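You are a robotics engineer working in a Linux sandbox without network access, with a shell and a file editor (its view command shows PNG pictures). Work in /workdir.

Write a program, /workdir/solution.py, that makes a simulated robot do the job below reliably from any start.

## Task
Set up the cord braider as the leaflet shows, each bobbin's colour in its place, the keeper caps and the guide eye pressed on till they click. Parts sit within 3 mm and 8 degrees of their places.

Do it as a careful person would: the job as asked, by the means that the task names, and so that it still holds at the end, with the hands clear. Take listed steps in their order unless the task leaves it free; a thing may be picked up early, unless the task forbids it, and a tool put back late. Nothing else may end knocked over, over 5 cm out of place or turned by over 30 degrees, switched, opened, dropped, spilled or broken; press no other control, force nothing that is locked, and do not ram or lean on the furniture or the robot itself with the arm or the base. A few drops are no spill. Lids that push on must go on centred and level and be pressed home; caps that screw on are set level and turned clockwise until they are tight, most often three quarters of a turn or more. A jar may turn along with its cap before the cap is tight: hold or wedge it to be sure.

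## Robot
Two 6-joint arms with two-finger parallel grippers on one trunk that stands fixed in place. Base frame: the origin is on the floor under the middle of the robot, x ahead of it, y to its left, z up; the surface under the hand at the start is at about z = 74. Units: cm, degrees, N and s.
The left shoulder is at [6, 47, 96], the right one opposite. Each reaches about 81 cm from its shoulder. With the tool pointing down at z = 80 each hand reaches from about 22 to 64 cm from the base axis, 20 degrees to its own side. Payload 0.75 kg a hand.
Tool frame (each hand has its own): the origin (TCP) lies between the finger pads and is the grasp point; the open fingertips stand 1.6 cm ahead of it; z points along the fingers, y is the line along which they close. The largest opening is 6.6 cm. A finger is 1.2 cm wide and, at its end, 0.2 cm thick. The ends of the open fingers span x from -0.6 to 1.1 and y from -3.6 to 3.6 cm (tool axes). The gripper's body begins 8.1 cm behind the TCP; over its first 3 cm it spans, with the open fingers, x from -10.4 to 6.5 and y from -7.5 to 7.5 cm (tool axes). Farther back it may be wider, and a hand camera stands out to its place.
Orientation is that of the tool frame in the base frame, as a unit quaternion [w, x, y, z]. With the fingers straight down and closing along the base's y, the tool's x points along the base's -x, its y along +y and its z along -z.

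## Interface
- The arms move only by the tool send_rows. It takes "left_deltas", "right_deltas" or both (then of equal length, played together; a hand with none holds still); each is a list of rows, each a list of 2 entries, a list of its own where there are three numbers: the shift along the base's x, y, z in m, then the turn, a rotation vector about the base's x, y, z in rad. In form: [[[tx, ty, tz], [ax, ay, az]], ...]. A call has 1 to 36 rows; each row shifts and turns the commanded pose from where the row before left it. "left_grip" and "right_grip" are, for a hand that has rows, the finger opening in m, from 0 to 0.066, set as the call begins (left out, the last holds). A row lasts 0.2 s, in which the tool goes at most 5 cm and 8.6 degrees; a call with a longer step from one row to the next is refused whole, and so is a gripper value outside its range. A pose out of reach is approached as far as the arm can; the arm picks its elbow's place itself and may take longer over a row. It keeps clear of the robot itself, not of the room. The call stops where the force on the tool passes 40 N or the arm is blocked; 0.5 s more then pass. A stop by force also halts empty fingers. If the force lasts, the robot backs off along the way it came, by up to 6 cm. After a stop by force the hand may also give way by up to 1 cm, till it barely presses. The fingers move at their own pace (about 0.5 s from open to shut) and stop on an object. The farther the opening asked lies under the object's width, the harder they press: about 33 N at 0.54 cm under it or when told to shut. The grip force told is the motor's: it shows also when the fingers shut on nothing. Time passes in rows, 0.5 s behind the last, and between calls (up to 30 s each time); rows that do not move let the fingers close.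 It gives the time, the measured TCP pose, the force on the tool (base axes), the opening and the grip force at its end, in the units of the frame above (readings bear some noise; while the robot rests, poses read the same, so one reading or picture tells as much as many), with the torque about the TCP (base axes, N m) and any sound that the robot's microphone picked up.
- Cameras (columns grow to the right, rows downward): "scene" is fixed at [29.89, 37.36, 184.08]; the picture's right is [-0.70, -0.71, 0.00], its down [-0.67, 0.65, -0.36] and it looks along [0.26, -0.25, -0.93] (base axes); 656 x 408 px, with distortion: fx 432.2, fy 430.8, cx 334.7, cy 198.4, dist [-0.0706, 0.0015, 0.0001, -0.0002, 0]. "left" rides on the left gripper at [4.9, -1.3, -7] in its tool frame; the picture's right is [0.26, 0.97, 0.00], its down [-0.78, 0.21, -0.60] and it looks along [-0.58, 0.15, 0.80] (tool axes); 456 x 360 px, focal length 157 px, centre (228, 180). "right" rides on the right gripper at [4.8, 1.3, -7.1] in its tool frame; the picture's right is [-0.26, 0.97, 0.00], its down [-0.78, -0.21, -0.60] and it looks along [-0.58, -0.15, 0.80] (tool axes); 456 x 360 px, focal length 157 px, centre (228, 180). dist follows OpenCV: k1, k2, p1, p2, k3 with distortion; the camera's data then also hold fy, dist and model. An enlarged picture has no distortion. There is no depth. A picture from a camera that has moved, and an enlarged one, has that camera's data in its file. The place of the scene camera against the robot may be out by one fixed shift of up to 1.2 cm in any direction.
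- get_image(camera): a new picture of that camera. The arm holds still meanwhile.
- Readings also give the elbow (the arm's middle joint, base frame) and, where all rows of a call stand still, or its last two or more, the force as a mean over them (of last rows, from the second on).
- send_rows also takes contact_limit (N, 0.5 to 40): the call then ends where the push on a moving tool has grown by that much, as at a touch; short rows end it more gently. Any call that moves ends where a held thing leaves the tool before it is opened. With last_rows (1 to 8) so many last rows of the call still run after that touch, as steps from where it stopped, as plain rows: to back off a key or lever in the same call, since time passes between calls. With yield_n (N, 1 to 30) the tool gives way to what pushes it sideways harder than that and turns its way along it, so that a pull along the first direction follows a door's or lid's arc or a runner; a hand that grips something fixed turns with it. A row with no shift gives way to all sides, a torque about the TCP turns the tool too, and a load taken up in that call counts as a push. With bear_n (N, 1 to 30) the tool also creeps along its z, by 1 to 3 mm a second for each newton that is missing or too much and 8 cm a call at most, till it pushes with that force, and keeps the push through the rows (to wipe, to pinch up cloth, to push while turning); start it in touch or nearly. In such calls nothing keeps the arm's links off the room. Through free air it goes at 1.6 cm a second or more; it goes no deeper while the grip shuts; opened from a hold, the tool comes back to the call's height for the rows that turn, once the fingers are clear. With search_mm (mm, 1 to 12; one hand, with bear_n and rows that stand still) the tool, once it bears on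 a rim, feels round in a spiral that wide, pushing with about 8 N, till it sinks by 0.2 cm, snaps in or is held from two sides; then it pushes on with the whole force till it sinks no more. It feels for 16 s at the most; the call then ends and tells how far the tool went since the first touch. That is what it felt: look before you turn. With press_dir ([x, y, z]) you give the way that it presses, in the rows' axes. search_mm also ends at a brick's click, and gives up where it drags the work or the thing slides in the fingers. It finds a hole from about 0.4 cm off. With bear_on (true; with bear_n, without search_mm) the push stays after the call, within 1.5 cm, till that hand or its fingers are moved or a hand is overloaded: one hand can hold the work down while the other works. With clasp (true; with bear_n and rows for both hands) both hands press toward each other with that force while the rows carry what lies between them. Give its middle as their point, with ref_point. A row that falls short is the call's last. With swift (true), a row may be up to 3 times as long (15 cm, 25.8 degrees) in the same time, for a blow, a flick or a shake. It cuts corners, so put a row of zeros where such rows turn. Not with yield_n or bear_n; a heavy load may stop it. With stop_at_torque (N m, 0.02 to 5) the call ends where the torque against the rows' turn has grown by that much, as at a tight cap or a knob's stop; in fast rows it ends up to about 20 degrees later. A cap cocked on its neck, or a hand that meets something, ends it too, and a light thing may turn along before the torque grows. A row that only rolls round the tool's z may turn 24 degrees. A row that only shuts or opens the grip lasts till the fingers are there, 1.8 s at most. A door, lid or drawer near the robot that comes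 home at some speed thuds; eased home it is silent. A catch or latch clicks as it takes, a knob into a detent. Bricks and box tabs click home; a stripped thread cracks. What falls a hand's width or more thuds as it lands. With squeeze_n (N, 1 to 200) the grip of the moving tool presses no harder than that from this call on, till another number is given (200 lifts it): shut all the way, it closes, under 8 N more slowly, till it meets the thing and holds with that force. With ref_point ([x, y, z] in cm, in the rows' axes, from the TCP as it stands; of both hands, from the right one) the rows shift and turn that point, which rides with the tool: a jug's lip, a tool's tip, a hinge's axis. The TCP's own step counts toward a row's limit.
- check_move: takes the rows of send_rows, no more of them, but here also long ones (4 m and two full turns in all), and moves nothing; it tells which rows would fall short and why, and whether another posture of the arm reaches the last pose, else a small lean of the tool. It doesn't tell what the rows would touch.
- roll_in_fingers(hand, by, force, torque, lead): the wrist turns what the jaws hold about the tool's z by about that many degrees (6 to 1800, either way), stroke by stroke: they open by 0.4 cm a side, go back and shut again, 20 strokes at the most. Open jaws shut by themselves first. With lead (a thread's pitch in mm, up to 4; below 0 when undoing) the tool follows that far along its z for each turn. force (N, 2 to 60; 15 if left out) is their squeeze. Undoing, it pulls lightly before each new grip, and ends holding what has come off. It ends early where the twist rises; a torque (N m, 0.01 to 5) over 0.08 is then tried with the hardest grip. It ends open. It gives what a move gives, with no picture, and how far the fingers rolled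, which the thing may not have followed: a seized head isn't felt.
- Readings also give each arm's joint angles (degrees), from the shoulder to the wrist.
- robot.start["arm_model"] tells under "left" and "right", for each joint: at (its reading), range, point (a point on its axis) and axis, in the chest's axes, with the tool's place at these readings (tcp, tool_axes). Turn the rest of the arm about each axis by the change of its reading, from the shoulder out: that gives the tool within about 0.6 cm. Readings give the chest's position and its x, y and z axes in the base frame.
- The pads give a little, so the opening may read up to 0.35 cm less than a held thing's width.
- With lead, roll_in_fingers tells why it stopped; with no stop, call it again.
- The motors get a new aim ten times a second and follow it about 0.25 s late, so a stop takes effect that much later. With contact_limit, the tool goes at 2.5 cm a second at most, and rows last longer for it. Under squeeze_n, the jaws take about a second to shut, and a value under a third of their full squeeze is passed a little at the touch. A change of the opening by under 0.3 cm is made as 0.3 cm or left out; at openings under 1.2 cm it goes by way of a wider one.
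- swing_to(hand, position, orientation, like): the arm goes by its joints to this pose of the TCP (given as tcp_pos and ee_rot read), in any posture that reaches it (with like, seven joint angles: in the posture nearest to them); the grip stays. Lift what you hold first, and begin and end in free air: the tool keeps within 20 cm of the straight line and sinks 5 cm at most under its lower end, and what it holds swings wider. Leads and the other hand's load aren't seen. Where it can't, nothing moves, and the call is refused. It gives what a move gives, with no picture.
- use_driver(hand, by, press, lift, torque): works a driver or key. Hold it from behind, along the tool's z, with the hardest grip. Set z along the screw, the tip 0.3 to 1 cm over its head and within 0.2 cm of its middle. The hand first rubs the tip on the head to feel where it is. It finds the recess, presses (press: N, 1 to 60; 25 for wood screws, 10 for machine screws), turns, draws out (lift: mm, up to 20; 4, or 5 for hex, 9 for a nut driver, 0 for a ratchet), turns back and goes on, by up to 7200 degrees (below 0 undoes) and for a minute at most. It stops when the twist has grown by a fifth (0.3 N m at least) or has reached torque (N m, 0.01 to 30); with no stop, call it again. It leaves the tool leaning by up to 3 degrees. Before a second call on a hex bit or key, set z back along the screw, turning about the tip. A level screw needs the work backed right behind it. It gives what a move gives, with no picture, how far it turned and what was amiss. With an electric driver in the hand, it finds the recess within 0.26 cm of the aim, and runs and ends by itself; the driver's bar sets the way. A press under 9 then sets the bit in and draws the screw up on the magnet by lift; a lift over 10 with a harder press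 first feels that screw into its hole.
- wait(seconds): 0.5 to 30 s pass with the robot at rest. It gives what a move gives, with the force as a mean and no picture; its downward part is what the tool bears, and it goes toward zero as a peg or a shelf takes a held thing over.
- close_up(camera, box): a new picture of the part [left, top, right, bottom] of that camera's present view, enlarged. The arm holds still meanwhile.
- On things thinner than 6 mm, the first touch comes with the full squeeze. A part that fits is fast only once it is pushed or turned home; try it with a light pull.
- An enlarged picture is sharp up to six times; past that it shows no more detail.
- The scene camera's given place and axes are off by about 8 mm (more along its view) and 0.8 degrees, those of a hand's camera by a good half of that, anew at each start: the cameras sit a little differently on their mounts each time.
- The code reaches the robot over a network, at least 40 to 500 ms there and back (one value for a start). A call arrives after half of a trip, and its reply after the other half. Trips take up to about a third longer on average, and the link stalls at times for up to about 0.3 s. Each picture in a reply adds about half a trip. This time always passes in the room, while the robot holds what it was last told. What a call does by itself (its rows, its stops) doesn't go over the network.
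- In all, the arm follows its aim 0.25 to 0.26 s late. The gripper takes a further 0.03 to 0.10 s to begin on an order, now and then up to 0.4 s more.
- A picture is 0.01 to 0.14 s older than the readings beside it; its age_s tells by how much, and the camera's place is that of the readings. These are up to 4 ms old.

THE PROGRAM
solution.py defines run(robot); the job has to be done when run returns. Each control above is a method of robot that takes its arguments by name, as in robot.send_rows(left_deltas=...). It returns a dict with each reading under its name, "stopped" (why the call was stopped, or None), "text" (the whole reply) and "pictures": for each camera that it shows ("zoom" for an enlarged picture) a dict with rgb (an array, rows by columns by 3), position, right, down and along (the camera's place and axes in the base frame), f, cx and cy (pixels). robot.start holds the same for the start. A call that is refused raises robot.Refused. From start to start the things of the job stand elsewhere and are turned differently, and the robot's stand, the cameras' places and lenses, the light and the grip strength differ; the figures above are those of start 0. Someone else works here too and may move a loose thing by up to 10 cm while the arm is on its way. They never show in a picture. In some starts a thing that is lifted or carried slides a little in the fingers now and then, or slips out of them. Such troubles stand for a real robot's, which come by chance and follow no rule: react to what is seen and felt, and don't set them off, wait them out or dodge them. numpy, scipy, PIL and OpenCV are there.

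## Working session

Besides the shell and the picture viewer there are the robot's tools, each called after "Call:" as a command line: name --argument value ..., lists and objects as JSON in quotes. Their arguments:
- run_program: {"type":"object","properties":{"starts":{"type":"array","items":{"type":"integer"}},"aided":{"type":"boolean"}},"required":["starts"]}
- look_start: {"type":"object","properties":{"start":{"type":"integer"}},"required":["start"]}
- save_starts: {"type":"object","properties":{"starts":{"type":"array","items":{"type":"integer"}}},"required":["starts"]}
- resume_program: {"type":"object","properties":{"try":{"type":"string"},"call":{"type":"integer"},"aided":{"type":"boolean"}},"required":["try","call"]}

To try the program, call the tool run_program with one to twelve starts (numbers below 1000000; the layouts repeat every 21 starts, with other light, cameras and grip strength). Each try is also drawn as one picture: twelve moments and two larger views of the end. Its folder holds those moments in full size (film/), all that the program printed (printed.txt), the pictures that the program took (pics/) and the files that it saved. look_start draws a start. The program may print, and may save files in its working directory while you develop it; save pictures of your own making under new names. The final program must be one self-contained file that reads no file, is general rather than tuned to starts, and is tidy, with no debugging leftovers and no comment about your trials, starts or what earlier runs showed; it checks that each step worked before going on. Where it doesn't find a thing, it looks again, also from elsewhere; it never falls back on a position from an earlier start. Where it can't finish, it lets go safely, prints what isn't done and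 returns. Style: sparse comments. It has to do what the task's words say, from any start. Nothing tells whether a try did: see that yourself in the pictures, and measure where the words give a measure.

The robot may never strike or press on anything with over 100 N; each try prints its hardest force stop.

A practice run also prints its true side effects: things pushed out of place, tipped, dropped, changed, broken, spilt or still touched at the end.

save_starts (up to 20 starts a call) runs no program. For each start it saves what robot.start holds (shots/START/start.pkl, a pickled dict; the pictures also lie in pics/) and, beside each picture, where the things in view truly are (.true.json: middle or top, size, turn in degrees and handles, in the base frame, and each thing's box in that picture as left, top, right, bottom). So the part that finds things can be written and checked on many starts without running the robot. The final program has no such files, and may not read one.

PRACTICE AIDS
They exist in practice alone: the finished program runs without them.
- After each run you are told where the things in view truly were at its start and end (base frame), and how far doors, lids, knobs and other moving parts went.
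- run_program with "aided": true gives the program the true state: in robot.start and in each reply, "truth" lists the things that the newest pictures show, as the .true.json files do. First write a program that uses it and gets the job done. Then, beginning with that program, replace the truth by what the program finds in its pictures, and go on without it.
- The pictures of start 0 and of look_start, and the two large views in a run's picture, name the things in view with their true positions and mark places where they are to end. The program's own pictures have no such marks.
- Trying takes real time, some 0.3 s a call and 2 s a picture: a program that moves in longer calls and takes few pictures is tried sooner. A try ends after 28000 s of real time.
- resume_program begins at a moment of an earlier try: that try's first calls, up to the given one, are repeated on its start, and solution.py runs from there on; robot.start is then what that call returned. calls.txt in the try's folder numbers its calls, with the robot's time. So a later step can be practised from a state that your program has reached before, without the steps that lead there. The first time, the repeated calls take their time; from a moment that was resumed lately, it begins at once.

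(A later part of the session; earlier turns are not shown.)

```bash
cd /workdir; sed -n 420,900p solution.py
```

```text
               round_grips(0.8, (4.0, 5.4, 0, SIDEWAYS), (5.6, 5.4, 3, SIDEWAYS), (7.4, 5.4, 7, SIDEWAYS)))
BOBBINS = {name: Kind(name + " bobbin", bobbin_shape(), [tint | WHITE, tint, tint | WHITE], tipped(0, 90), ALL_ROUND,
                      round_grips(3.8, (2.4, OPEN, 0, SIDEWAYS), (3.3, OPEN, 3, DOWNWARD), (4.1, OPEN, 6, DOWNWARD)))
           for name, tint in (("blue", BLUE), ("red", RED), ("gold", GOLD))}
CAP = Kind("keeper cap", cap_shape(), [ORANGE], tipped(0, 90, 180), ALL_ROUND,
           round_grips(1.9, (0.36, 4.6, 0, ANY_WAY), (0.36, 2.8, 3, ANY_WAY)))
EYE = Kind("guide eye", eye_shape(), [WHITE | GREY] * 2, tipped(0, 52, 90, 180), ALL_ROUND,
           round_grips(2.36, (1.0, 5.0, 1, ANY_WAY), (1.0, 3.2, 4, ANY_WAY)),
           round_grips(2.36, (0.5, 5.0, 0, DOWNWARD), (0.5, 3.2, 3, DOWNWARD)))
# The arch's bar is taken flat by its sides, or else across its diagonal, where the squeeze does not twist it.
ARCH = Kind("guide arch", arch_shape(), [METAL] * 3, [(86, 0, 0), (180, 0, 0)], (0, 180),
            [((x, 0, z), 2.95, 6.0, 0.2 * x * x + cost, [0], DOWNWARD, cants) for x in range(-6, 7, 2)
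             for z, cost, cants in ((11.7, 0, [0]), (12.0, 3, (-28, -23, 23, 28)))])
CRANK = Kind("crank", crank_shape(), [DARK | GREY, DARK | GREY, RED], [(0, 16, 0), (90, 0, 0), (-90, 0, 0)], (0,),
             [((0, 0, 0.4), 2.45, 5.2, 0, (0, 180), SIDEWAYS, [0])],
             [((4.85, 0, 2.7), 1.9, 5.2, 3, ALL_ROUND, SIDEWAYS, [0])])
ARCH_HOLDER = Kind("arch holder", Shape().box(*ARCH_BLOCK), [WOOD])
CRANK_HOLDER = Kind("crank holder", Shape().box(*CRANK_BLOCK).box((-0.5, -0.5, 0), (0.5, 0.5, 1.6), False), [WOOD] * 2)
CARRIER_HOLDER = Kind("carrier holder", Shape().box((-6.6, -6.2, 0), (6.6, 6.2, 2.2)), [WOOD])
# What to look for, in this order: the kind, the tint to start from, and what it consists of (kind, how deep it sits).
SOUGHT = [(Kind("arch in its holder", arch_shape().box(*ARCH_BLOCK), [METAL] * 3 + [WOOD]), WOOD,
           {ARCH: 3.4, ARCH_HOLDER: 0}),
          (Kind("crank on its holder", crank_shape().box(*CRANK_BLOCK), [DARK | GREY, DARK | GREY, RED, WOOD]), WOOD,
           {CRANK: 1.6, CRANK_HOLDER: 0})]
SOUGHT += [(kind, tint, {kind: 0}) for kind, tint in (
    (CARRIER_HOLDER, WOOD), (ARCH_HOLDER, WOOD), (CRANK_HOLDER, WOOD), (BOBBINS["blue"], BLUE), (BOBBINS["gold"], GOLD),
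    (BOBBINS["red"], RED), (CAP, ORANGE), (CRANK, RED), (ARCH, GREY | WHITE), (CARRIER, DARK), (EYE, WHITE),
    (CRANK, DARK))]
COUNTS = {kind: 1 for kind, _, _ in SOUGHT[2:]} | {CARRIER: 4, CAP: 4, BOBBINS["red"]: 2}


class Thing:
    """Something on the table. sunk is how far it has to rise to come free."""

    def __init__(self, shape, T, kind=None, sunk=0.0):
        self.shape, self.T, self.kind, self.sunk = shape, T, kind, sunk
        self.loose = kind is not None and kind.loose

    def box(self):
        return apply(self.T, self.shape.bounds())

    def distance(self, X):
        return self.shape.distance(apply(inv(self.T), X))

    def spots(self):
        return apply(self.T, self.kind.spots)

    def upright(self):
        return self.T[2, 2] > 0.95

    def snaps(self):
        return self.kind in (CAP, EYE) and self.sunk > 0


def part(kind, T, sunk=0.0):
    return Thing(kind.shape, T, kind, sunk)


# ---------------------------------------------------------------- pictures

class View:
    """A picture with its camera pose T; blockers are (shape, pose in the camera frame) pairs."""

    def __init__(self, picture, T=None, blockers=()):
        self.rgb = np.asarray(picture["rgb"], np.float32)
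        self.f = np.array([picture["f"], picture.get("fy", picture["f"])])
        self.centre = np.array([picture["cx"], picture["cy"]]) - 0.5
        self.k = picture["dist"][:2] if "dist" in picture else (0, 0)
        self.size = np.array(self.rgb.shape[1::-1])
        self.T = camera_pose(picture) if T is None else T
        self.blockers = list(blockers)
        c = np.log(self.rgb[::4, ::4].reshape(-1, 3) + 3)
        brown = np.all((c[:, :2] - c[:, 1:] > 0.08) & (c[:, :2] - c[:, 1:] < 0.42), axis=1)
        self.table = np.median(c[brown] if brown.any() else c, axis=0)
        self.tone = cv2.GaussianBlur(self.rgb, (0, 0), 0.7)
        self.tone += 0.6 * np.median(self.rgb[::2, ::2]) + 10
        np.log(self.tone, out=self.tone)

    def local(self, X):
        return (np.asarray(X, float) - self.T[:3, 3]) @ self.T[:3, :3]

    def project(self, X):
        C = self.local(X)
        n = C[..., :2] / np.maximum(C[..., 2:], 0.3)
        r2 = np.minimum((n * n).sum(-1, keepdims=True), 2.0)
        return n * (1 + self.k[0] * r2 + self.k[1] * r2 * r2) * self.f + self.centre

    def ray(self, u):
        n = m = (np.asarray(u, float) - self.centre) / self.f
        for _ in range(6):
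            r2 = (n * n).sum(-1, keepdims=True)
            n = m / (1 + self.k[0] * r2 + self.k[1] * r2 * r2)
        return unit(np.concatenate([n, np.ones_like(n[..., :1])], -1) @ self.T[:3, :3].T)

    def on_level(self, u, z):
        d = self.ray(u)
        return self.T[:3, 3] + d * (z - self.T[2, 3]) / np.minimum(d[..., 2:], -1e-3)

    def scale(self, T):
        """Pixels to the centimetre at the origin of T."""
        return self.f[0] / max(self.local(T[:3, 3])[2], 0.5 * norm(self.local(T[:3, 3])))

    def inside(self, u, margin=2):
        return np.all((u >= margin) & (u <= self.size - 1 - margin), axis=-1)

    def shows(self, X, others=()):
        C = self.local(X)
        seen = self.inside(self.project(X)) & (C[:, 2] > 1)
        skin = 2.5 / self.f[0]
        for shape, T in self.blockers + [(s, inv(self.T) @ P) for s, P in others]:
            back = inv(T)
            seen[seen] = ~shape.hides(back[:3, 3], apply(back, C[seen]), -skin * norm(T[:3, 3]))
        return seen

    def crop(self, X, margin):
        u, part_view = self.project(X), copy.copy(self)
        lo = np.clip(u.min(0) - margin, 0, self.size - 8).astype(int)
        hi = np.clip(u.max(0) + margin, lo + 8, self.size).astype(int)
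        part_view.rgb, part_view.tone = (image[lo[1]:hi[1], lo[0]:hi[0]] for image in (self.rgb, self.tone))
        part_view.centre, part_view.size = self.centre - lo, hi - lo
        return part_view

    def cover(self, items, grow):
        """A mask of what the blockers and the (shape, pose) items cover, widened by grow pixels."""
        mask = np.zeros(self.size[::-1], np.uint8)
        for shape, T in [(shape, self.T @ P) for shape, P in self.blockers] + items:
            for corners in shape.corners:
                if self.local(apply(T, corners))[:, 2].max() > 1:
                    cv2.fillConvexPoly(mask, cv2.convexHull(self.project(apply(T, corners)).astype(np.int32)), 1)
        return cv2.dilate(mask, np.ones((2 * grow + 1,) * 2, np.uint8))

    def tints(self, u):
        """The tint at each of a two-dimensional array of pixels; none outside the picture."""
        rgb, known = sample(self.rgb, u), TINTS[:, 1:] * [1, 1, 0.25]
        c = (np.log(rgb + 3) - self.table) @ [[1, 0, 1 / 12], [-1, 1, 1 / 12], [0, -1, 1 / 12]]
        nearest = (c @ known.T - 0.5 * norm(known) ** 2).argmax(-1)
        return TINTS[nearest, 0].astype(int) * (self.inside(u) & rgb.any(-1))

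    def outline(self, shape, T, others=()):
        """World points, pixels, picture normals and contrast signs of the visible edges."""
        rows = shape.edges(apply(inv(T), self.T[:3, 3]))
        rows = rows[self.shows(apply(T, rows[:, :3]), others)]
        X = apply(T, rows[:, :3])
        u = self.project(X)
        t = unit(self.project(X + 0.01 * rows[:, 3:6] @ T[:3, :3].T) - u)
        return X, u, np.c_[-t[:, 1], t[:, 0]], rows[:, 6]

    def steps(self, u, n, sign, reach):
        """Offsets and strengths of the colour steps along each normal."""
        s = np.arange(-reach - 2, reach + 3)
        line = u[:, None] + s[None, :, None] * n[:, None]
        side = 1.5 * np.c_[-n[:, 1], n[:, 0]][:, None]
        a, b, c = (sample(self.tone, line + k * side) for k in (-1, 0, 1))
        mean = (a + b + c) / 3
        g = (mean[:, 2:] - mean[:, :-2]) / 2
        m = norm(g) * (g.sum(-1) * sign[:, None] >= 0)
        lo, mid, hi = m[:, :-2], m[:, 1:-1], m[:, 2:]
        peak = (mid > lo) & (mid >= hi) & (mid > 0.012) & (norm(a - c)[:, 2:-2] / 3 < 0.6 * mid + 0.005)
        shift = np.clip(0.5 * (hi - lo) / np.maximum(2 * mid - lo - hi, 1e-6), -0.5, 0.5)
        return s[2:-2] + shift, peak * mid ** 2 / (mid ** 2 + 0.04 ** 2)


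def camera_pose(picture):
    axes = np.array([picture["right"], picture["down"], picture["along"]], float).T
    return pose(picture["position"], rot(rotvec(axes)))


def sample(image, u):
    u = np.asarray(u, np.float32)
    return cv2.remap(image, u[..., 0], u[..., 1], cv2.INTER_LINEAR, borderMode=cv2.BORDER_REPLICATE)


class Fit:
    """A fitted pose, the share of its visible edges that were found, their count, and how firmly they hold it."""

    def __init__(self, T, share=0.0, count=0, info=np.zeros((6, 6)), pull=np.zeros(6)):
        self.T, self.share, self.count, self.info, self.pull = T, share, count, info, pull


def edge_terms(shape, T, view, reach, others=()):
    X, u, n, sign = view.outline(shape, T, others)
    if len(X) == 0:
        return np.zeros((0, 6)), np.zeros((0, 2 * reach + 1)), np.zeros((0, 2 * reach + 1))
    G = np.stack([((view.project(X + 0.01 * e) - u) * n).sum(1) * 100 for e in np.eye(3)], 1)
    return (np.c_[G, np.cross(X - T[:3, 3], G)], *view.steps(u, n, sign, reach))


def refine(shape, T, views, sigma, reach=6, others=(), prior=None):
    """Pulls the shape's edges onto those in the views; sigma is the covariance about the prior."""
    prior = T if prior is None else prior
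    stiff = np.linalg.inv(sigma)
    for span in (reach, max(3, reach // 2), 3):
        J, where, strength = map(np.vstack, zip(*[edge_terms(shape, T, v, span, others) for v in views]))
        if len(J) < 8:
            return Fit(T)
        d, pull = np.zeros(6), offset(prior, T)
        for width in np.geomspace(span / 2, 0.6, 6):
            w = strength * np.exp(-0.5 * ((where - (J @ d)[:, None]) / width) ** 2)
            w /= w.sum(1, keepdims=True) + 0.25
            info = J.T @ (J * w.sum(1)[:, None])
            d = np.linalg.solve(info + stiff, J.T @ (w * where).sum(1) + stiff @ pull)
        T = nudged(T, d)
    found = (strength * (np.abs(where - (J @ d)[:, None]) < 1.3)).max(1)
    return Fit(T, float(np.minimum(found / 0.35, 1).mean()), len(J), info, stiff @ offset(T, prior))


def slide(shape, T, view, reach, others=(), keep=3):
    """The best places for the shape when slid across the picture by up to reach pixels: (score, its point, pixel)."""
    X, u, n, sign = view.outline(shape, T, others)
    if len(X) < 8:
        return []
    pick = np.linspace(0, len(X) - 1, min(len(X), 160)).astype(int)
    u, n, sign = u[pick], n[pick], sign[pick]
    step = max(1.5, reach / 22)
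    tone = cv2.GaussianBlur(view.tone, (0, 0), 0.6 * step)
    gx, gy = (cv2.Sobel(tone, cv2.CV_32F, *o, scale=step / 8) for o in ((1, 0), (0, 1)))
    s = np.arange(-round(reach / step), round(reach / step) + 1) * step
    shifts = np.stack(np.meshgrid(s, s), -1).reshape(-1, 2)
    at = u[:, None] + shifts
    ax, ay = sample(gx, at), sample(gy, at)
    nx, ny = n.astype(np.float32).T[:, :, None, None]
    across, along = ax * nx + ay * ny, ay * nx - ax * ny
    m = np.maximum(norm(across) - 1.5 * norm(along), 0) * (across.sum(-1) * sign[:, None] >= 0) * view.inside(at)
    score = (m / (m + 0.05)).mean(0).reshape(len(s), len(s)).astype(np.float32)
    peaks = np.flatnonzero(score >= cv2.dilate(score, np.ones((5, 5))))
    peaks = peaks[np.argsort(-score.flat[peaks])[:keep]]
    return [(score.flat[i], apply(inv(T), X.mean(0)), view.project(X.mean(0)) + shifts[i]) for i in peaks]


def locate(shape, guesses, view, sigma, reach, others=(), tries=3):
    """Finds the shape within reach pixels of where one of the guessed poses puts it."""
    guesses = np.reshape(guesses, (-1, 4, 4))
    found = [(*s, T) for T in guesses for s in slide(shape, T, view, reach, others)]
    fits = [Fit(guesses[0])]
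    for _, point, pixel, T in sorted(found, key=lambda s: -s[0])[:tries]:
        for _ in range(2):
            X = apply(T, point)
            G = (view.project(X + 0.01 * np.eye(3)) - view.project(X)).T * 100 @ lever(X - T[:3, 3])[:3]
            T = nudged(T, sigma @ G.T @ np.linalg.solve(G @ sigma @ G.T + np.eye(2), pixel - view.project(X)))
        fits.append(refine(shape, T, [view], sigma, int(np.clip(reach / 4, 4, 10)), others))
    return max(fits, key=lambda f: f.share * min(f.count, 60))


# ---------------------------------------------------------------- arm control

DEAD_BAND = np.array([0.32, 0.85, -0.5, 0.18, 0.15, 0.35]) * DEG
JOINT_LOW = np.array([-120, -60, 25, -150, 14, -165]) * DEG
JOINT_HIGH = np.array([120, 68.5, 158, 150, 118, 165]) * DEG
SHOULDER_STOP = 69.7 * DEG
# Calibration state: shoulder shift, joint offsets, camera mount, and joint errors that fade with travel.
SHOULDER, ZERO, MOUNT, LOCAL = slice(0, 3), slice(3, 9), slice(9, 15), slice(15, 21)
LOCAL_SPREAD = np.array([0.12, 0.2, 0.25, 0.3, 0.4, 0.3]) * DEG
ZERO_SPREAD = np.array([1.5, 2, 2.5, 3, 3.5, 3]) * DEG
CALIBRATION_SPREAD = np.r_[[0.9] * 3, ZERO_SPREAD, [0.7] * 3, [0.4 * DEG] * 3, LOCAL_SPREAD]
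FIT_FLOOR = np.diag(np.r_[[0.015] * 3, [0.05 * DEG] * 3] ** 2)


class Trouble(Exception):
    """A step did not go as planned."""


class Lost(Trouble):
    """The held part left the fingers."""


class Link:
    """The robot's controls. Any reply can tell of a part that clicks home or pops off, so all are listened to."""

    def __init__(self, robot):
        self.robot, self.start, self.clicked = robot, robot.start, False

    def call(self, control, **arguments):
        try:
            reply = getattr(self.robot, control)(**arguments)
        except self.robot.Refused as refusal:
            raise Trouble("refused: %s" % refusal)
        for sound in re.findall("snap|click|pop", " ".join(re.findall("heard.*", reply["text"]))):
            self.clicked = sound != "pop"
        return reply

    def picture(self, camera, box=None):
        if box is None:
            return self.call("get_image", camera=camera)["pictures"][camera]
        return self.call("close_up", camera=camera, box=np.round(box).astype(int).tolist())["pictures"]["zoom"]

    def view(self, camera, lens, points=None, margin=0.0):
        """A picture through the lens, enlarged on the points if there are any."""
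        if points is None:
            return View(self.picture(camera), lens.T, lens.blockers)
        u = np.clip(lens.project(points), 0, lens.size)
        pad = margin * lens.f[0] / max(lens.local(points)[:, 2].min(), 3)
        half = lens.size / 2 * np.clip(((np.ptp(u, axis=0) + 2 * pad) / lens.size).max(), 1 / 6, 1)
        middle = np.clip((u.min(0) + u.max(0)) / 2, half, lens.size - half)
        view = View(self.picture(camera, np.r_[middle - half, middle + half]), lens.T, lens.blockers)
        view.table = lens.table
        return view

    def mosaic(self, camera, lens, points):
        """One large picture, pieced together from a plain one and enlarged ones of the points."""
        spots, size = lens.project(points), 4 * (0.825 * lens.size).astype(int)
        n = (np.stack(np.meshgrid(*(np.arange(2, s, 4) for s in size)), -1) - size / 2) / (3 * lens.f[0])
        rays = apply(lens.T, 100 * np.dstack([n, np.ones(n.shape[:2])]))

        def warped(box=None):
            view = View(self.picture(camera, box), lens.T)
            u = cv2.resize(view.project(rays).astype(np.float32), None, fx=4, fy=4)
            inside = view.inside(u, 1)
            return inside, sample(view.rgb, u)[inside]

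        rgb = np.zeros((*size[::-1], 3), np.float32)
        inside, piece = warped()
        rgb[inside] = piece
        for cell in itertools.product(range(3), repeat=2):
            box = np.clip(np.array([np.subtract(cell, 0.03), np.add(cell, 1.03)]) / 3, 0, 1) * lens.size
            if np.all((spots > box[0]) & (spots < box[1]), axis=1).any():
                inside, piece = warped(box.ravel())
                plain = rgb[inside]
                gain = np.median((plain[::16] + 1) / (piece[::16] + 1), axis=0)
                rgb[inside] = gain * piece * plain.any(1, keepdims=True)
        return View(dict(rgb=rgb, f=3 * lens.f[0], cx=size[0] / 2, cy=size[1] / 2), lens.T, lens.blockers)


class Arm:
    """One arm. Joint angles are as read; poses are true ones, by a calibration learnt from its camera.

    The joints rest at about self.aim when self.command is commanded; the difference is their sag.
    """

    def __init__(self, link, name):
        self.link, self.name = link, name
        self.side = 1 if name == "left" else -1
        model = link.start["arm_model"][name]
        self.shoulder = np.add(link.start["chest position"], model["point"][1])
        self.x, self.P = np.zeros(21), np.diag(CALIBRATION_SPREAD ** 2)
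        self.q = None
        self.read(link.start)
        self.command, self.aim, self.lead = self.q, self.q, np.zeros(6)
        picture = link.start["pictures"][name]
        self.given_mount = inv(forward(self.shoulder, self.q)) @ camera_pose(picture)
        self.first_view = View(picture)
        self.held, self.hold, self.opening, self.calibrated = None, None, OPEN, False

    def read(self, reply):
        name, sense = self.name, -self.side
        self.posture = list(reply[name + "_joint angles"])
        q = np.radians(self.posture)[[0, 1, 3, 4, 5, 6]] * [sense, 1, 1, sense, 1, sense]
        w, *xyz = reply[name + "_ee_rot"]
        T, J = forward(self.shoulder, q), jacobian(q)
        weight = 1 / np.r_[[0.01] * 3, [0.001] * 3]
        miss = offset(pose(reply[name + "_tcp_pos"], Rotation.from_quat([*xyz, w]).as_matrix()), T)
        A = J * weight[:, None]
        q = q + np.linalg.solve(A.T @ A + np.eye(6) / 0.0006 ** 2, A.T @ (miss * weight))
        if self.q is not None:
            fade = np.ones(21)
            fade[LOCAL] = np.exp(-norm(q - self.q) / 1.2 - 0.01)
            self.x *= fade
            self.P = self.P * np.outer(fade, fade) + np.diag((1 - fade ** 2) * CALIBRATION_SPREAD ** 2)
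        self.q, self.gap = q, reply[name + "_finger_gap"]
        self.force = np.array(reply.get(name + "_mean force", reply[name + "_contact_force"]))

    def chain(self, q=None):
        return self.shoulder + self.x[SHOULDER], (self.q if q is None else q) + self.x[ZERO] + self.x[LOCAL]

    def tool(self, q=None):
        return forward(*self.chain(q))

    def limbs(self, q=None):
        """The upper arm, the forearm, the hand and what it holds."""
        T = self.tool(q)
        joints = [self.chain()[0], elbow(*self.chain(q)), T[:3, 3] - HAND * T[:3, 2]]
        limbs = [Thing(LIMB, pose(a, swing(EZ, b - a))) for a, b in zip(joints, joints[1:])] + [Thing(HAND_SHAPE, T)]
        return limbs + ([Thing(self.held.shape, T @ self.hold)] if self.held else [])

    def mount(self):
        return nudged(self.given_mount, self.x[MOUNT])

    def joints(self, T):
        return inverse(self.shoulder + self.x[SHOULDER], T) - self.x[ZERO] - self.x[LOCAL]

    def reaches(self, T):
        q = self.joints(T)
        return np.all((q >= JOINT_LOW) & (q <= JOINT_HIGH), axis=-1)

    def sensitivity(self, point):
        """How the calibration moves a point that rides with the camera."""
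        T, J = self.tool(), jacobian(self.chain()[1])
        H = np.zeros((6, 21))
        H[:3, SHOULDER] = np.eye(3)
        H[:, ZERO] = H[:, LOCAL] = lever(point - T[:3, 3]) @ J
        H[:, MOUNT] = lever(point - (T @ self.mount())[:3, 3]) @ np.kron(np.eye(2), T[:3, :3])
        return H

    def learn(self, H, fit, expected, floor=FIT_FLOOR):
        """Kalman update from a thing seen at fit.T that is known to be at expected; H moves its seen pose."""
        soften = np.linalg.inv(np.eye(6) + fit.info @ floor)
        info, drive = soften @ fit.info, soften @ (fit.info @ offset(expected, fit.T) - fit.pull)
        gain = self.P @ H.T @ np.linalg.inv(np.eye(6) + info @ H @ self.P @ H.T)
        self.x = self.x + gain @ drive
        self.P = self.P - gain @ info @ H @ self.P

    def anchor(self):
        """Gives the command as a whole pose, since rows only add to whatever was commanded before."""
        T = forward(self.shoulder, self.command)
        quaternion = np.roll(Rotation.from_matrix(T[:3, :3]).as_quat(), 1)
        with contextlib.suppress(Trouble):
            self.read(self.link.call("swing_to", hand=self.name, position=T[:3, 3].tolist(),
                                     orientation=quaternion.tolist(), like=self.posture))
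            self.aim, self.lead = self.q, np.zeros(6)

    def send(self, path, gap=None):
        """Runs one row for each set of joint angles in path."""
        for first in range(0, len(path), 36):
            aims = np.array([self.aim, *path[first:first + 36]])
            aims[1:, 1] = np.minimum(aims[1:, 1], SHOULDER_STOP - self.command[1] + self.aim[1])
            commands = aims + self.command - self.aim
            poses = forward(self.shoulder, commands)
            steps = [offset(b, a) for a, b in zip(poses, poses[1:])]
            call = {self.name + "_deltas": [[(d[:3] / 100).tolist(), d[3:].round(9).tolist()] for d in steps]}
            if gap is not None:
                call[self.name + "_grip"] = gap / 100
            reply = self.link.call("send_rows", **call)
            self.read(reply)
            self.command, self.aim = commands[-1], aims[-1]
            if reply["stopped"] or "out of reach" in reply["text"]:
                self.command, self.aim, self.lead = self.q, self.q, np.zeros(6)
                if self.held and "left the tool" in str(reply["stopped"]):
                    raise Lost("the %s slipped out of the fingers" % self.held.kind.name)
                raise Trouble(reply["stopped"] or "the %s hand fell short" % self.name)

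    def ramp(self, goal, speed=4.0, start=None):
        start = self.aim if start is None else start
        a, b = (forward(self.shoulder, q) for q in (start, goal))
        n = max(norm(offset(b, a)[:3]) / speed, np.abs(goal - start).max() / (1.6 * speed * DEG), 1)
        for n in range(int(np.ceil(n)), 400):
            path = [start + (goal - start) * k / n for k in range(n + 1)]
            poses = forward(self.shoulder, np.array(path))
            steps = np.array([offset(b, a) for a, b in zip(poses, poses[1:])])
            if norm(steps[:, :3]).max() < 1.15 * speed and norm(steps[:, 3:]).max() < 8 * DEG:
                break
        return path[1:]

    def line(self, T, speed=1.5, start=None):
        start = self.tool(self.aim if start is None else start)
        d = offset(T, start)
        n = int(np.ceil(max(norm(d[:3]) / speed, norm(d[3:]) / (3 * DEG), 1)))
        path = [self.joints(nudged(start, d * k / n)) for k in range(1, n + 1)]
        if not np.isfinite(path).all() or np.abs(np.diff([self.aim, *path], axis=0)).max() > 25 * DEG:
            raise Trouble("no straight way for the %s hand" % self.name)
        return path

    def settle(self, path):
        """Runs the path, then works the joints' friction loose with a dying wiggle."""
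        wiggle = [path[-1] + (-1) ** k * a * DEAD_BAND for k, a in enumerate(np.linspace(2.2, 0.3, 8))]
        self.send([*path, *wiggle, path[-1]])
        self.aim, self.lead = self.q, np.zeros(6)

    def go(self, T, within, wiggle=True):
        """Goes straight to T and corrects till the readings are about within that distance of it."""
        if wiggle:
            self.settle(self.line(T))
        for allowed in within + 0.001 * np.arange(16) ** 2:
            miss = offset(T, self.tool())
            if norm(miss[:3]) < allowed and norm(miss[3:]) < 0.8 * DEG + 0.1 * allowed:
                return
            if miss[2] < -0.3 and self.force[2] > 11:
                break
            self.creep(T)
        raise Trouble("something holds the %s hand back" % self.name)

    def creep(self, T, learn=0.7):
        """Eases toward T, leading each joint by as much as it has been lagging."""
        miss, band = np.nan_to_num(self.joints(T) - self.q), np.abs(DEAD_BAND)
        way = np.clip(miss / (0.12 * DEG), -1, 1)
        lag = self.lead + learn * (self.aim - self.q - self.lead)
        self.lead = lag + way * np.maximum(0.7 * band - lag * np.sign(way), 0)
        self.follow(T)

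    def follow(self, T, speed=0.5):
        path = self.line(T, speed, self.aim - self.lead)
        self.send([q + self.lead for q in path + path[-1:] * 2])
```

```bash
cd /workdir; sed -n 900,1400p solution.py
```

```text
    def grip(self, gap):
        self.send([self.aim] * 3, gap)

    def lens(self, q=None):
        """The hand's camera at these joint angles, with the fingers and what they hold before it."""
        lens, back = copy.copy(self.first_view), inv(self.mount())
        lens.T = self.tool(q) @ self.mount()
        lens.blockers = [(fingers(round(self.gap, 1)), back)]
        if self.held:
            lens.blockers.append((self.held.shape, back @ self.hold))
        return lens

    def view(self, points=None, margin=0.0):
        return self.link.view(self.name, self.lens(), points, margin)


# ---------------------------------------------------------------- finding things

TABLE_TOP = (15, 82, -70, 70)


def level_grid(x0, x1, y0, y1, z, step):
    x, y = np.meshgrid(np.arange(x0, x1, step), np.arange(y0, y1, step), indexing="ij")
    return np.stack([x, y, np.full_like(x, z)], -1)


def placed(things):
    return [(t.shape, t.T) for t in things]


def occluders(view, thing, things):
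    line = np.linspace(view.T[:3, 3], thing.T[:3, 3], 60)
    size = norm(thing.box() - thing.T[:3, 3]).max()
    return placed(t for t in things if t is not thing and t.distance(line).min() < size + 1)


def likeness(view, thing, things):
    """The shares of the thing's visible spots that have its own tints and the table's, and the visible share."""
    seen = view.tints(view.project(thing.spots()[None]))[0]
    weights = thing.kind.weights * view.shows(thing.spots(), occluders(view, thing, things)) * (seen > 0)
    total = max(weights.sum(), 1e-6)
    return weights @ (seen & thing.kind.paints > 0) / total, weights @ (seen == BROWN) / total, total


def overflow(view, thing, things):
    """The share of a rim round the thing's picture that has the thing's tints with nothing else to explain them."""
    width = int(0.3 * view.scale(thing.T)) + 1
    rim = view.cover(placed([thing]), 2 * width) > view.cover(placed([thing] + things), width)
    if not rim.any():
        return 0.0
    return np.mean(view.tints(np.argwhere(rim)[None, ::3, ::-1]) & np.bitwise_or.reduce(thing.kind.paints) > 0)


def seeds(view, tint, things, region, cell=0.2):
    """Yields the pixels at the hearts of patches of the tint that none of the things explains, the widest first."""
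    u = view.project(level_grid(*region, TABLE, cell))
    mask = (view.tints(u) & tint > 0).astype(np.uint8)
    if tint & GREY:
        mask[sample(view.cover(placed(things[:1]), 4), u) > 0] = 0
    mask = cv2.morphologyEx(mask, cv2.MORPH_CLOSE, cv2.getStructuringElement(cv2.MORPH_ELLIPSE, (7, 7)))
    rank = np.pad(1 - 0.4 * sample(view.cover(placed(things[:1]), 4), u[4:-4, 4:-4]).astype(np.float32), 4)
    for _ in range(12):
        mask[sample(view.cover(placed(things[1:]), 3), u) > 0] = 0
        width = cv2.distanceTransform(mask, cv2.DIST_L2, 5) * cell
        width *= (width > 0.55) * (width < (8 if tint == WOOD else 3.6)) * (width >= cv2.dilate(width, np.ones((7, 7))))
        heart = np.unravel_index(np.argmax(width * rank), mask.shape)
        if width[heart] * rank[heart] == 0:
            return
        cv2.circle(rank, (int(heart[1]), int(heart[0])), int((1.5 * width[heart] + 1) / cell), 0, -1)
        yield u[heart]


def supports(view, u, things):
    """The heights of the table and of the flat tops on which something that shows at pixel u may lie."""
    levels = {TABLE}
    for thing in things:
        for centre, half, _ in [] if thing.loose else thing.shape.bodies:
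            top = apply(thing.T, centre + half[2] * EZ)[2]
            if half[:2].min() > 2 and abs(thing.distance(view.on_level(u, top + 0.9) - 0.9 * EZ)) < 0.3:
                levels.add(top)
    return levels


def candidates(view, kind, tint, u, rest):
    """For each heading, how well the kind's tints can agree with the picture near pixel u, and in which pose."""
    yaws = [0] if kind.turned and abs(rest[2, 2]) > 0.99 else np.arange(0, 2 * np.pi, min(1.2 / kind.size, 0.3))
    for T in [turn(yaw * EZ) @ rest for yaw in yaws]:
        spots = apply(T, kind.spots)
        anchors = spots[kind.paints & tint > 0]
        anchors = np.vstack([anchors[::2], (anchors[1::2] + anchors.mean(0)) / 2, anchors.mean(0)])
        shifts = view.on_level(u, anchors[:, 2:]) - anchors
        seen = view.tints(view.project(spots + shifts[:, None]))
        score = np.where(seen & kind.paints, 1, 0.35 * (seen != BROWN)) @ kind.weights
        yield score.max(), pose(shifts[score.argmax()]) @ T


def evidence(view, thing, fit, things):
    """How strongly the view speaks for the thing at the fitted pose; above 1 it is believed."""
    thing.T = fit.T
    own, _, visible = likeness(view, thing, things)
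    spill = overflow(view, thing, things)
    apart = min(t.distance(thing.spots()).min() for t in things) > -0.35 or thing.sunk
    plausible = apart and visible > 0.5 and own > 0.5 and spill < 0.3
    return (fit.share - 0.5) * np.sqrt(fit.count) * (own - spill) * (1.25 if thing.upright() else 1) if plausible else 0


def identify(view, kind, tint, u, things, leaning):
    """The evidence for a thing of the kind round pixel u, and the pose in which it best explains what shows."""
    levels = supports(view, u, things) if kind.loose else [TABLE]
    groups = [sorted(candidates(view, kind, tint, u, raised(rest, level)), key=lambda c: -c[0])[:14]
              for rest in (kind.leanings() if leaning else kind.rests) for level in levels]
    groups = sorted(groups, key=lambda group: -group[0][0])[:20]
    least, found = max(0.5, groups[0][0][0] - 0.2), [(0, None)]
    sigma = spread([1, 1, 0.3, 10, 10, 10] if leaning else [1, 1, 0.1, 1, 1, 8])
    for guesses in filter(None, ([T for score, T in group if score > least] for group in groups)):
        thing = part(kind, guesses[0])
        reach = int((1.2 + 0.05 * kind.size) * view.scale(thing.T))
        near = view.crop(np.vstack([part(kind, T).box() for T in guesses]), 2 * reach + 12)
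        fit = locate(kind.shape, guesses, near, sigma, reach, occluders(view, thing, things), min(len(guesses) + 1, 4))
        found.append((evidence(near, thing, fit, things) * (0.7 if leaning else 1), fit.T))
    return max(found, key=lambda f: f[0])


def missing(things):
    return [kind for kind, count in COUNTS.items() if sum(t.kind is kind for t in things) < count]


def find_missing(view, things, places=(), strays=(), region=TABLE_TOP):
    """Adds what the view shows of the missing things, at the given places or in the region. things[0] is the base.

    Finds that stand out from their background are taken first. The kinds among the strays may lie at any tilt.
    """
    for place in places:
        if place.kind in missing(things):
            thing, reach = copy.copy(place), int(0.4 * view.scale(place.T)) + 3
            near = view.crop(place.box(), 2 * reach + 12)
            sigma = spread([0.2, 0.2, 0.4, 1, 1, 1])
            fit = locate(place.shape, place.T, near, sigma, reach, occluders(view, place, things))
            if fit.share > 0.65 and evidence(near, thing, fit, things) > 1.5:
                things.append(copy.copy(place))
    for (kind, tint, pieces), most in itertools.product(SOUGHT, (0.12, 1)):
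        rest = [t for t in things if len(pieces) == 1 or t.kind not in pieces]
        hearts = seeds(view, tint, rest, region)
        while next(iter(pieces)) in missing(things) and (u := next(hearts, None)) is not None:
            ways = [identify(view, kind, tint, u, rest, leaning) for leaning in {False, kind in strays}]
            worth, T = max(ways, key=lambda way: way[0])
            if worth > 0.9 and overflow(view, part(kind, T), []) <= most:
                found = [part(piece, T, sunk) for piece, sunk in pieces.items()]
                if len(found) == 1 or likeness(view, found[0], rest)[0] > 0.4:
                    rest += found
                    things[:] = rest


def find_leaflet(view, base):
    """The leaflet, by the line on which the large white sheet behind the base meets the table."""
    cells = level_grid(base[0, 3] + 11, 92, -60, 70, TABLE, 0.4)
    white = (view.tints(view.project(cells)) & (WHITE | GREY) > 0).astype(np.uint8)
    count, labels, stats, _ = cv2.connectedComponentsWithStats(cv2.morphologyEx(white, cv2.MORPH_OPEN, np.ones((3, 3))))
    if count < 2:
        return []
    sheet = labels == 1 + stats[1:, cv2.CC_STAT_AREA].argmax()
    front = cells[sheet.argmax(0), np.arange(sheet.shape[1])][sheet.any(0)]
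    lines = [(turn(a * DEG * EZ), front @ rot(a * DEG * EZ)) for a in np.arange(-20, 21, 0.5)]
    strips = ((T, X[np.abs(X[:, 0] - x) < 0.5]) for T, X in lines for x in X[::8, 0])
    T, edge = max(strips, key=lambda strip: len(strip[1]))
    return [Thing(LEAFLET, T @ pose((edge.min(0) + edge.max(0)) / 2, rot(25 * DEG * EY)))] if len(edge) > 50 else []


def base_patch(view):
    """The point of the table at which the base's green and grey show most."""
    X = level_grid(20, 80, -50, 50, TABLE + 2, 1.0)
    seen = view.tints(view.project(X))
    green, grey = (cv2.GaussianBlur(np.float32(seen & tint > 0), (0, 0), 7) for tint in (GREEN, GREY | DARK))
    return X.reshape(-1, 3)[np.argmax(green * (grey + 0.05))]


def base_guesses(view, patch, step=0.25):
    """The poses of the base, near the patch, at which its four dark rings show best."""
    X = level_grid(*(patch[:2, None] + [-26, 26]).ravel(), DECK, step)
    u = view.project(X)
    tone = sample(view.tone.mean(-1), u)
    dark = np.clip(cv2.GaussianBlur(tone, (0, 0), 2.5) - tone, 0, 0.12) * (sample(view.cover([], 0), u) == 0)
    r = norm(np.mgrid[-16:17, -16:17].T) * step
    ring = np.exp(-((r - 3.15) / 0.25) ** 2) - 0.5 * np.exp(-((r - 3.15) / 0.5) ** 2)
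    rings = cv2.filter2D(dark, -1, ring.astype(np.float32))
    yaws = np.arange(-45, 45, 3) * DEG
    spokes = np.round([[rot((a + k * np.pi / 2) * EZ)[:2, 0] * 4.4 / step for k in range(4)] for a in yaws]).astype(int)
    scores = np.array([sum(np.roll(rings, tuple(s), (0, 1)) for s in four) for four in spokes])
    for _ in range(4):
        k, i, j = np.unravel_index(scores.argmax(), scores.shape)
        scores[:, norm(X - X[i, j]) < 2] = -np.inf
        yield pose(X[i, j], rot(yaws[k] * EZ))

# ---------------------------------------------------------------- grasps, ways and routes

def clearance(X, slack, things, limit=3.0):
    """How near each set of points X[i] comes to the table or a thing. A point's slack is added, but not at a touch."""
    def eased(distance, slack):
        return np.minimum(distance + slack, 4 * distance)

    best = np.minimum(eased(X[..., 2] - TABLE, slack).min(1), limit)
    boxes = [t.box() for t in things]
    i, j = np.nonzero(X[..., 2] + slack < max(b[:, 2].max() for b in boxes) + limit)
    X, slack = X[i, j], slack[j]
    columns = X.T.copy()
    for thing, box in zip(things, boxes):
        lo, hi = box.min(0) - limit, box.max(0) + limit
        near = np.flatnonzero((columns[1] > lo[1]) & (columns[1] < hi[1]) & (columns[2] < hi[2] - slack))
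        near = near[(columns[0, near] > lo[0]) & (columns[0, near] < hi[0])]
        np.minimum.at(best, i[near], eased(thing.distance(X[near]), slack[near]))
    return best


def room(arm, q, gap, things, loaded=False):
    """The clearance of the hand and forearm at each set of joint angles; the fingertips need less of it."""
    gap, half = np.broadcast_to(gap, len(q)), len(q) // 2
    if half > 200:
        return np.r_[room(arm, q[:half], gap[:half], things, loaded), room(arm, q[half:], gap[half:], things, loaded)]
    T = arm.tool(q)
    hand = apply(T, HAND_POINTS) + np.outer(gap, JAW_SIDES)[..., None] * T[:, None, :3, 1]
    forearm = np.linspace(T[:, :3, 3] - HAND * T[:, :3, 2], elbow(*arm.chain(q)), 8, axis=1)
    load = apply(T @ arm.hold, arm.held.kind.points) if loaded else hand[:, :0]
    slack = np.r_[np.interp(HAND_POINTS[:, 2], [-7, 0], [0, 0.9]), [-3.0] * 8, [0.3] * load.shape[1]]
    return clearance(np.concatenate([hand, forearm, load], 1), slack, things)


def posture_cost(q):
    _, lift, bend, twist, wrist, roll = (q / DEG).T
    over = np.stack([lift - 64, 45 - bend, 37 - bend, 28 - wrist, np.abs(twist) - 35, np.abs(roll) - 45], 1)
    return np.square(np.maximum(over, 0) / [2, 10, 1.8, 12, 60, 100]).sum(1)


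def handling_costs(arm, T, openings, thing, things):
    """The cost of taking or leaving the thing, as it lies, with the tool at each of the poses T."""
    cost, openings = np.full(len(T), np.inf), np.resize(openings, len(T))
    high, cant = raised(T, thing.sunk + 2.5), T[:, 2, 1] * thing.kind.turned
    lean = angle(T[:, :3, 2], -EZ) / DEG
    too_flat = np.maximum(lean - 66, 0) * (thing.sunk > 0)
    k = np.flatnonzero(arm.reaches(T) & arm.reaches(high) & (np.abs(cant) < 0.36) & (too_flat < 10))
    k = k[apply(T[k], BODY_POINTS[::7])[..., 2].min(1) > TABLE]
    if len(k):
        q, above = arm.joints(T[k]), arm.joints(high[k])
        clear = np.minimum(room(arm, q, openings[k], things + [thing]), room(arm, above, openings[k], things))
        fair_lean, fair_cant = (14, 0.05) if thing.snaps() else (22 if thing.sunk else 30, 0.15)
        awkward = (lean[k] / fair_lean) ** 2 + (cant[k] / fair_cant) ** 2 + too_flat[k] ** 2
        tight = 12 * np.maximum(1.2 - clear, 0) ** 2 + 0.3 * (3 - clear) + np.where(clear < -0.5, np.inf, 0)
        cost[k] = np.maximum(posture_cost(q), posture_cost(above)) + awkward + tight
        if not thing.sunk:
            eyes = apply(T[k], arm.mount()[None, :3, 3]) + [0 * EZ, 6 * EZ]
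            rays = np.linspace(eyes, thing.spots().mean(0), 12, axis=1)[:, :-1].reshape(len(k), -1, 3)
            cost[k] += 10 * (0.5 - np.maximum(clearance(rays, np.zeros(22), things, 0.5), -0.1))
    return cost


def best_move(here, there):
    """The cost of the best move between places with these tables of costs by arm, turn and grasp, and its index."""
    total = here + there.min(1, keepdims=True)
    return total.min() + 5, np.unravel_index(total.argmin(), total.shape)


def best_route(tables, ends):
    """The cheapest series of moves (arm, turn, grasp, place) from the first place to one of the ends, and its cost."""
    moves = [[best_move(here, there) for there in tables] for here in tables]
    costs, before = dijkstra(np.array([[m[0] for m in row] for row in moves]), indices=0, return_predecessors=True)
    place = min(ends, key=lambda end: costs[end])
    cost, route = costs[place], []
    while before[place] >= 0:
        route.insert(0, (*moves[before[place]][place][1], place))
        place = before[place]
    return cost, route


def within_reach(arm, T):
    """Joint angles for the tool poses, each drawn toward the shoulder as far as is needed."""
    d = T[..., :3, 3] - HAND * T[..., :3, 2] - arm.chain()[0]
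    excess = np.maximum(norm(d[..., :2]) - np.sqrt(np.maximum(59.5 ** 2 - d[..., 2] ** 2, 0)), 0)
    return np.clip(arm.joints(pose(-unit(d * [1, 1, 0]) * excess[..., None]) @ T), JOINT_LOW, JOINT_HIGH)


def free_way(arm, goal, things):
    """Corner points, in joint angles, of a short and high way to the goal: a lazily checked road map."""
    ends, loaded, rng = np.array([arm.aim, goal]), arm.held is not None, np.random.default_rng(0)
    tools, at_ends = arm.tool(ends), room(arm, ends, arm.gap, things, loaded)
    hang = apply(arm.hold, arm.held.kind.points)[:, 2].max() if loaded else 1.6

    def lack(q):
        away = norm(arm.tool(q)[:, None, :3, 3] - tools[:, :3, 3])
        return np.minimum((at_ends - 0.25 + 0.1 * away).min(1), 2.5) - room(arm, q, arm.gap, things, loaded)

    poses, lacks = [raised(T, h) for T in tools for h in (3, 6, 10, 14, 19, 25)], {}
    for extra, allowed in ((0, 0), (40, 0), (60, 0.3), (0, 0.9)):
        poses += [nudged(raised(tools[i % 2], rng.uniform(3, 26)), rng.normal(0, [5, 7, 1, 0.2, 0.2, 0.4]))
                  for i in range(extra)]
        nodes = np.vstack([ends, np.nan_to_num(within_reach(arm, np.array(poses)))])
        tips, usable = arm.tool(nodes)[:, :3, 3], lack(nodes) <= allowed
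        low = np.maximum(89 + hang - tips[:, 2], 0)
        steps = np.abs(nodes - nodes[:, None]) @ [45, 45, 35, 15, 15, 8]
        cost = (3 + 0.3 * steps + norm((tips - tips[:, None])[..., :2]) * (1 + 0.25 * (low + low[:, None])))
        cost *= usable & usable[:, None]
        while (before := dijkstra(cost, indices=1, return_predecessors=True)[1])[0] >= 0:
            way = [0]
            while way[-1] != 1:
                way.append(before[way[-1]])
            for i, j in zip(way, way[1:]):
                if (i, j) not in lacks:
                    lacks[i, j] = lacks[j, i] = lack(np.linspace(nodes[i], nodes[j], int(steps[i, j] / 1.5) + 2)).max()
                if lacks[i, j] > allowed:
                    cost[i, j] = cost[j, i] = 0
                    break
            else:
                return nodes[way[1:]]
    raise Trouble("no free way for the %s hand" % arm.name)


# ---------------------------------------------------------------- moving about and looking

class Workcell:
    """The arms, the cameras and what they have found.

    The world's frame is the one in which the fixed camera sees the deck level and at its known height.
    strays counts how often a part of each kind was lost.
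    """

    def __init__(self, robot):
        self.link = Link(robot)
        self.arms = [Arm(self.link, "left"), Arm(self.link, "right")]
        self.lens = View(robot.start["pictures"]["scene"])
        self.base, self.things, self.fitted, self.strays = None, [], {}, collections.Counter()
        self.parking = {arm: self.parking_poses(arm) for arm in self.arms}

    def parking_poses(self, arm):
        """A pose to the side and one farther back, which comes first if it hides less from the fixed camera."""
        cells = level_grid(24, 72, -40, 40, TABLE, 2).reshape(-1, 3)
        poses = [pose(arm.shoulder + 24 * rot(a * EZ)[:, 0] + 9 * EZ, hand_axes(a, 0))
                 for a in arm.side * np.radians([38, 110])]
        side, back = (self.lens.shows(cells, placed(arm.limbs(arm.joints(T)))).mean() for T in poses)
        return poses[::-1] if back > side + 0.04 else poses

    def other(self, arm):
        return self.arms[arm is self.arms[0]]

    def stand(self):
        return Thing(STAND, pose(np.mean([arm.x[SHOULDER] for arm in self.arms], 0)))

    def around(self, arm):
        """What the arm has to keep clear of."""
        return self.things + [self.stand()] + self.other(arm).limbs()

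    def overhead(self):
        """The fixed camera, with the robot before it."""
        lens, body = copy.copy(self.lens), [self.stand()] + [limb for arm in self.arms for limb in arm.limbs()]
        lens.blockers = [(t.shape, inv(lens.T) @ t.T) for t in body]
        return lens

    def hand_lens(self, arm, q=None):
        """The hand's camera, with the robot's stand before it."""
        lens = arm.lens(q)
        lens.blockers.append((STAND, inv(lens.T) @ self.stand().T))
        return lens

    def overview(self, points=None, margin=0.0):
        return self.link.view("scene", self.overhead(), points, margin)

    def travel(self, arm, goal, settle=True):
        """Takes the arm to these joint angles by a free way."""
        if not np.isfinite(goal).all():
            raise Trouble("a pose is out of the %s arm's reach" % arm.name)
        path = [arm.aim]
        for corner in free_way(arm, goal, self.around(arm)):
            path += arm.ramp(corner, start=path[-1]) + [corner]
        (arm.settle if settle else arm.send)(path[1:])

    def park(self, *arms):
        for arm in arms:
            if norm(offset(self.parking[arm][0], arm.tool())[:3]) > 4:
                self.travel(arm, arm.joints(self.parking[arm][0]), settle=False)

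    def vantages(self, arm, target, distances, floor=TABLE):
        """Joint angles at which the hand's camera sees the target past the fingertips, at one of the distances."""
        azimuth, lean, far = np.reshape(np.meshgrid(np.arange(0, 360, 10), np.arange(-10, 60, 6), distances), (3, -1))
        R, M = hand_axes(azimuth * DEG, lean * DEG), arm.mount()
        T = pose(target - (R @ unit(M[:3, 2] - 0.25 * M[:3, 1])) * far[:, None] - R @ M[:3, 3], R)
        q = arm.joints(T[arm.reaches(T) & (T[:, 2, 3] > floor)])
        q = q[posture_cost(q) < 2.5]
        return q[room(arm, q, OPEN, self.around(arm)) > 2.5] if len(q) else q

    def find_base(self):
        patch, sigma = base_patch(self.overview()), spread([1.5, 1.5, 1.2, 1, 1, 5])
        view = self.overview(patch + box_corners((-20, -22, 0), (20, 22, 3)))
        guess = max(base_guesses(view, patch), key=lambda T: locate(BASE, T, view, sigma, 10).share)
        view = self.overview(apply(guess, [(x, y, 0) for x in (-9, 9) for y in (-18, 11)]), 1.5)
        fit = refine(BASE, locate(BASE, guess, view, sigma, 20).T, [view], sigma, 4, prior=guess)
        if fit.share < 0.5:
            for poses in self.parking.values():
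                poses.reverse()
            raise Trouble("the base does not show")
        eye = self.lens.T[:3, 3]
        level = pose(eye, swing(fit.T[:3, 2], EZ)) @ pose(-eye)
        level[2, 3] += DECK - (level @ fit.T)[2, 3]
        self.lens.T = level @ self.lens.T
        self.base = Thing(BASE, level @ fit.T)
        self.things = [self.base]

    def survey(self, places=()):
        """Looks for the missing things with the fixed camera, and returns its picture."""
        view = self.link.mosaic("scene", self.overhead(), level_grid(18, 80, -66, 62, TABLE, 3).reshape(-1, 3))
        if not any(t.shape is LEAFLET for t in self.things):
            self.things += find_leaflet(view, self.base.T)
        find_missing(view, self.things, places, self.strays)
        return view

    def look_at(self, arms, points, distances, floor, slope):
        """Brings a hand to where its camera sees the most of the points, best along that downward slope."""
        middle, options = points.mean(0), []
        near = placed(t for t in self.things if t.distance(middle) < 20)
        for arm in arms:
            q = self.vantages(arm, middle, distances, floor)
            for one in q[::len(q) // 50 + 1]:
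                lens = self.hand_lens(arm, one)
                ray = middle - lens.T[:3, 3]
                worth = lens.shows(points, near).mean() - norm(ray) / 100 - 0.3 * abs(unit(ray)[2] + slope)
                options.append((worth, arm, one))
        _, arm, q = max(options, key=lambda option: option[0], default=[None] * 3)
        if arm:
            self.travel(arm, q)
        return arm

    def scan(self, arm, points, places=()):
        """Looks for the missing things round the points with the hand's camera, and returns its picture."""
        lens = self.hand_lens(arm)
        view = self.link.mosaic(arm.name, lens, np.vstack([points + d for d in box_corners([-4] * 3, [4] * 3)]))
        region = np.clip(np.c_[points.min(0) - 10, points.max(0) + 10][:2], *np.reshape(TABLE_TOP, (2, 2)).T[..., None])
        find_missing(view, self.things, places, self.strays, region.ravel())
        return view

    def inspect(self, points, places=()):
        """Scans round the points from where a hand sees them best."""
        arm = self.look_at(self.arms, points, (22, 27, 33, 42), 91, 1.0)
        if not arm:
            return None
        view = self.scan(arm, points, places)
        self.park(arm)
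        return view

    def search(self, view, places):
        """Looks from the hands wherever the view does not show bare table, small patches first, till all is found."""
        cells = level_grid(19.5, 77, -65, 61, TABLE + 0.6, 1.5).reshape(-1, 3)
        cells = cells[np.min([norm(cells - arm.shoulder) for arm in self.arms], 0) < 79]
        for leaflet in (t for t in self.things if t.shape is LEAFLET):
            cells = cells[leaflet.distance(cells + 1.5 * EZ * np.arange(20)[:, None, None]).min(0) > 1]
        for _ in range(10):
            cells[np.min([t.distance(cells) for t in self.things if not t.loose], 0) < 0.55, 2] += 0.5
        paints = np.bitwise_or.reduce([0] + [paint for kind in missing(self.things) for paint in kind.paints])
        hidden = ~view.shows(cells, placed(self.things))
        painted = view.tints(view.project(cells[None]))[0] & paints > 0
        alone = np.array([1 - (painted | hidden)[norm(cells - cell) < 4].mean() for cell in cells])
        weights = np.where(hidden, 1.0, painted * (1 + 40 * alone ** 4) + 0.05)
        for _ in range(12):
            weights *= np.min([t.distance(cells) for t in self.things], 0) > 0.5
            if not missing(self.things) or not weights.any():
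                return
            middle = cells[np.argmax([weights @ (norm(cells - cell) < 7) * (w > 0) for cell, w in zip(cells, weights)])]
            near = (norm(cells - middle) < 12) & (weights > 0)
            view = self.inspect(cells[near & (weights >= weights[near].mean() / 2)], places)
            weights[near] *= 0.5 * ~view.shows(cells[near], placed(self.things)) if view else 0

    def forget_moved(self):
        """Forgets and returns the unfitted things that the fixed camera no longer sees where they were."""
        view, gone = self.overview(), []
        for thing in (t for t in self.things if t.kind and t not in self.fitted.values()):
            _, bare, visible = likeness(view, thing, self.things)
            if bare * visible > 0.5:
                zoom = self.overview(thing.box(), 2)
                fit = locate(thing.shape, thing.T, zoom, spread([0.6, 0.6, 0.2, 1, 1, 3]), int(zoom.scale(thing.T)))
                gone += [thing] * (fit.share < 0.55)
        self.things = [t for t in self.things if t not in gone]
        return gone

    def sight_fingers(self, arm, least):
        """Corrects the camera's place on the hand from a picture of the fingers."""
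        T, shape = arm.tool(), copy.copy(fingers(arm.gap))
        view = arm.view(apply(T, [(x, y, z) for x, z in ((0, 1.6), (1, -1)) for y in (-3.6, 3.6)]), 1.2)
        view.blockers, shape.hulls = [], []
        guesses = [pose(d * view.T[:3, 2]) @ T for d in np.arange(-9, 10) * 0.3]
        fit = locate(shape, guesses, view, spread([0.7] * 3 + [0.3] * 3, T), 45, tries=12)
        if fit.share > least:
            H = np.zeros((6, 21))
            H[:, MOUNT] = arm.sensitivity(fit.T[:3, 3])[:, MOUNT]
            arm.learn(H, fit, T)
        return fit.share > least

    def sight_base(self, arm, view=None):
        """Corrects the arm's calibration from a picture of the base."""
        B, H = self.base.T, arm.sensitivity(self.base.T[:3, 3])
        doubt = H @ arm.P @ H.T
        error = np.sqrt(np.diag(doubt)[:3].max())
        view = view or arm.view(apply(B, [(x, y, 0) for x in (-9, 9) for y in (-17, 11)]), 1 + error)
        reach = int(np.clip(3 * error * view.scale(B), 9, 70))
        fit = locate(BASE, B, view, 2 * doubt + 100 * FIT_FLOOR, reach, occluders(view, self.base, self.things))
        good = fit.share > 0.55 and fit.count > 60
```

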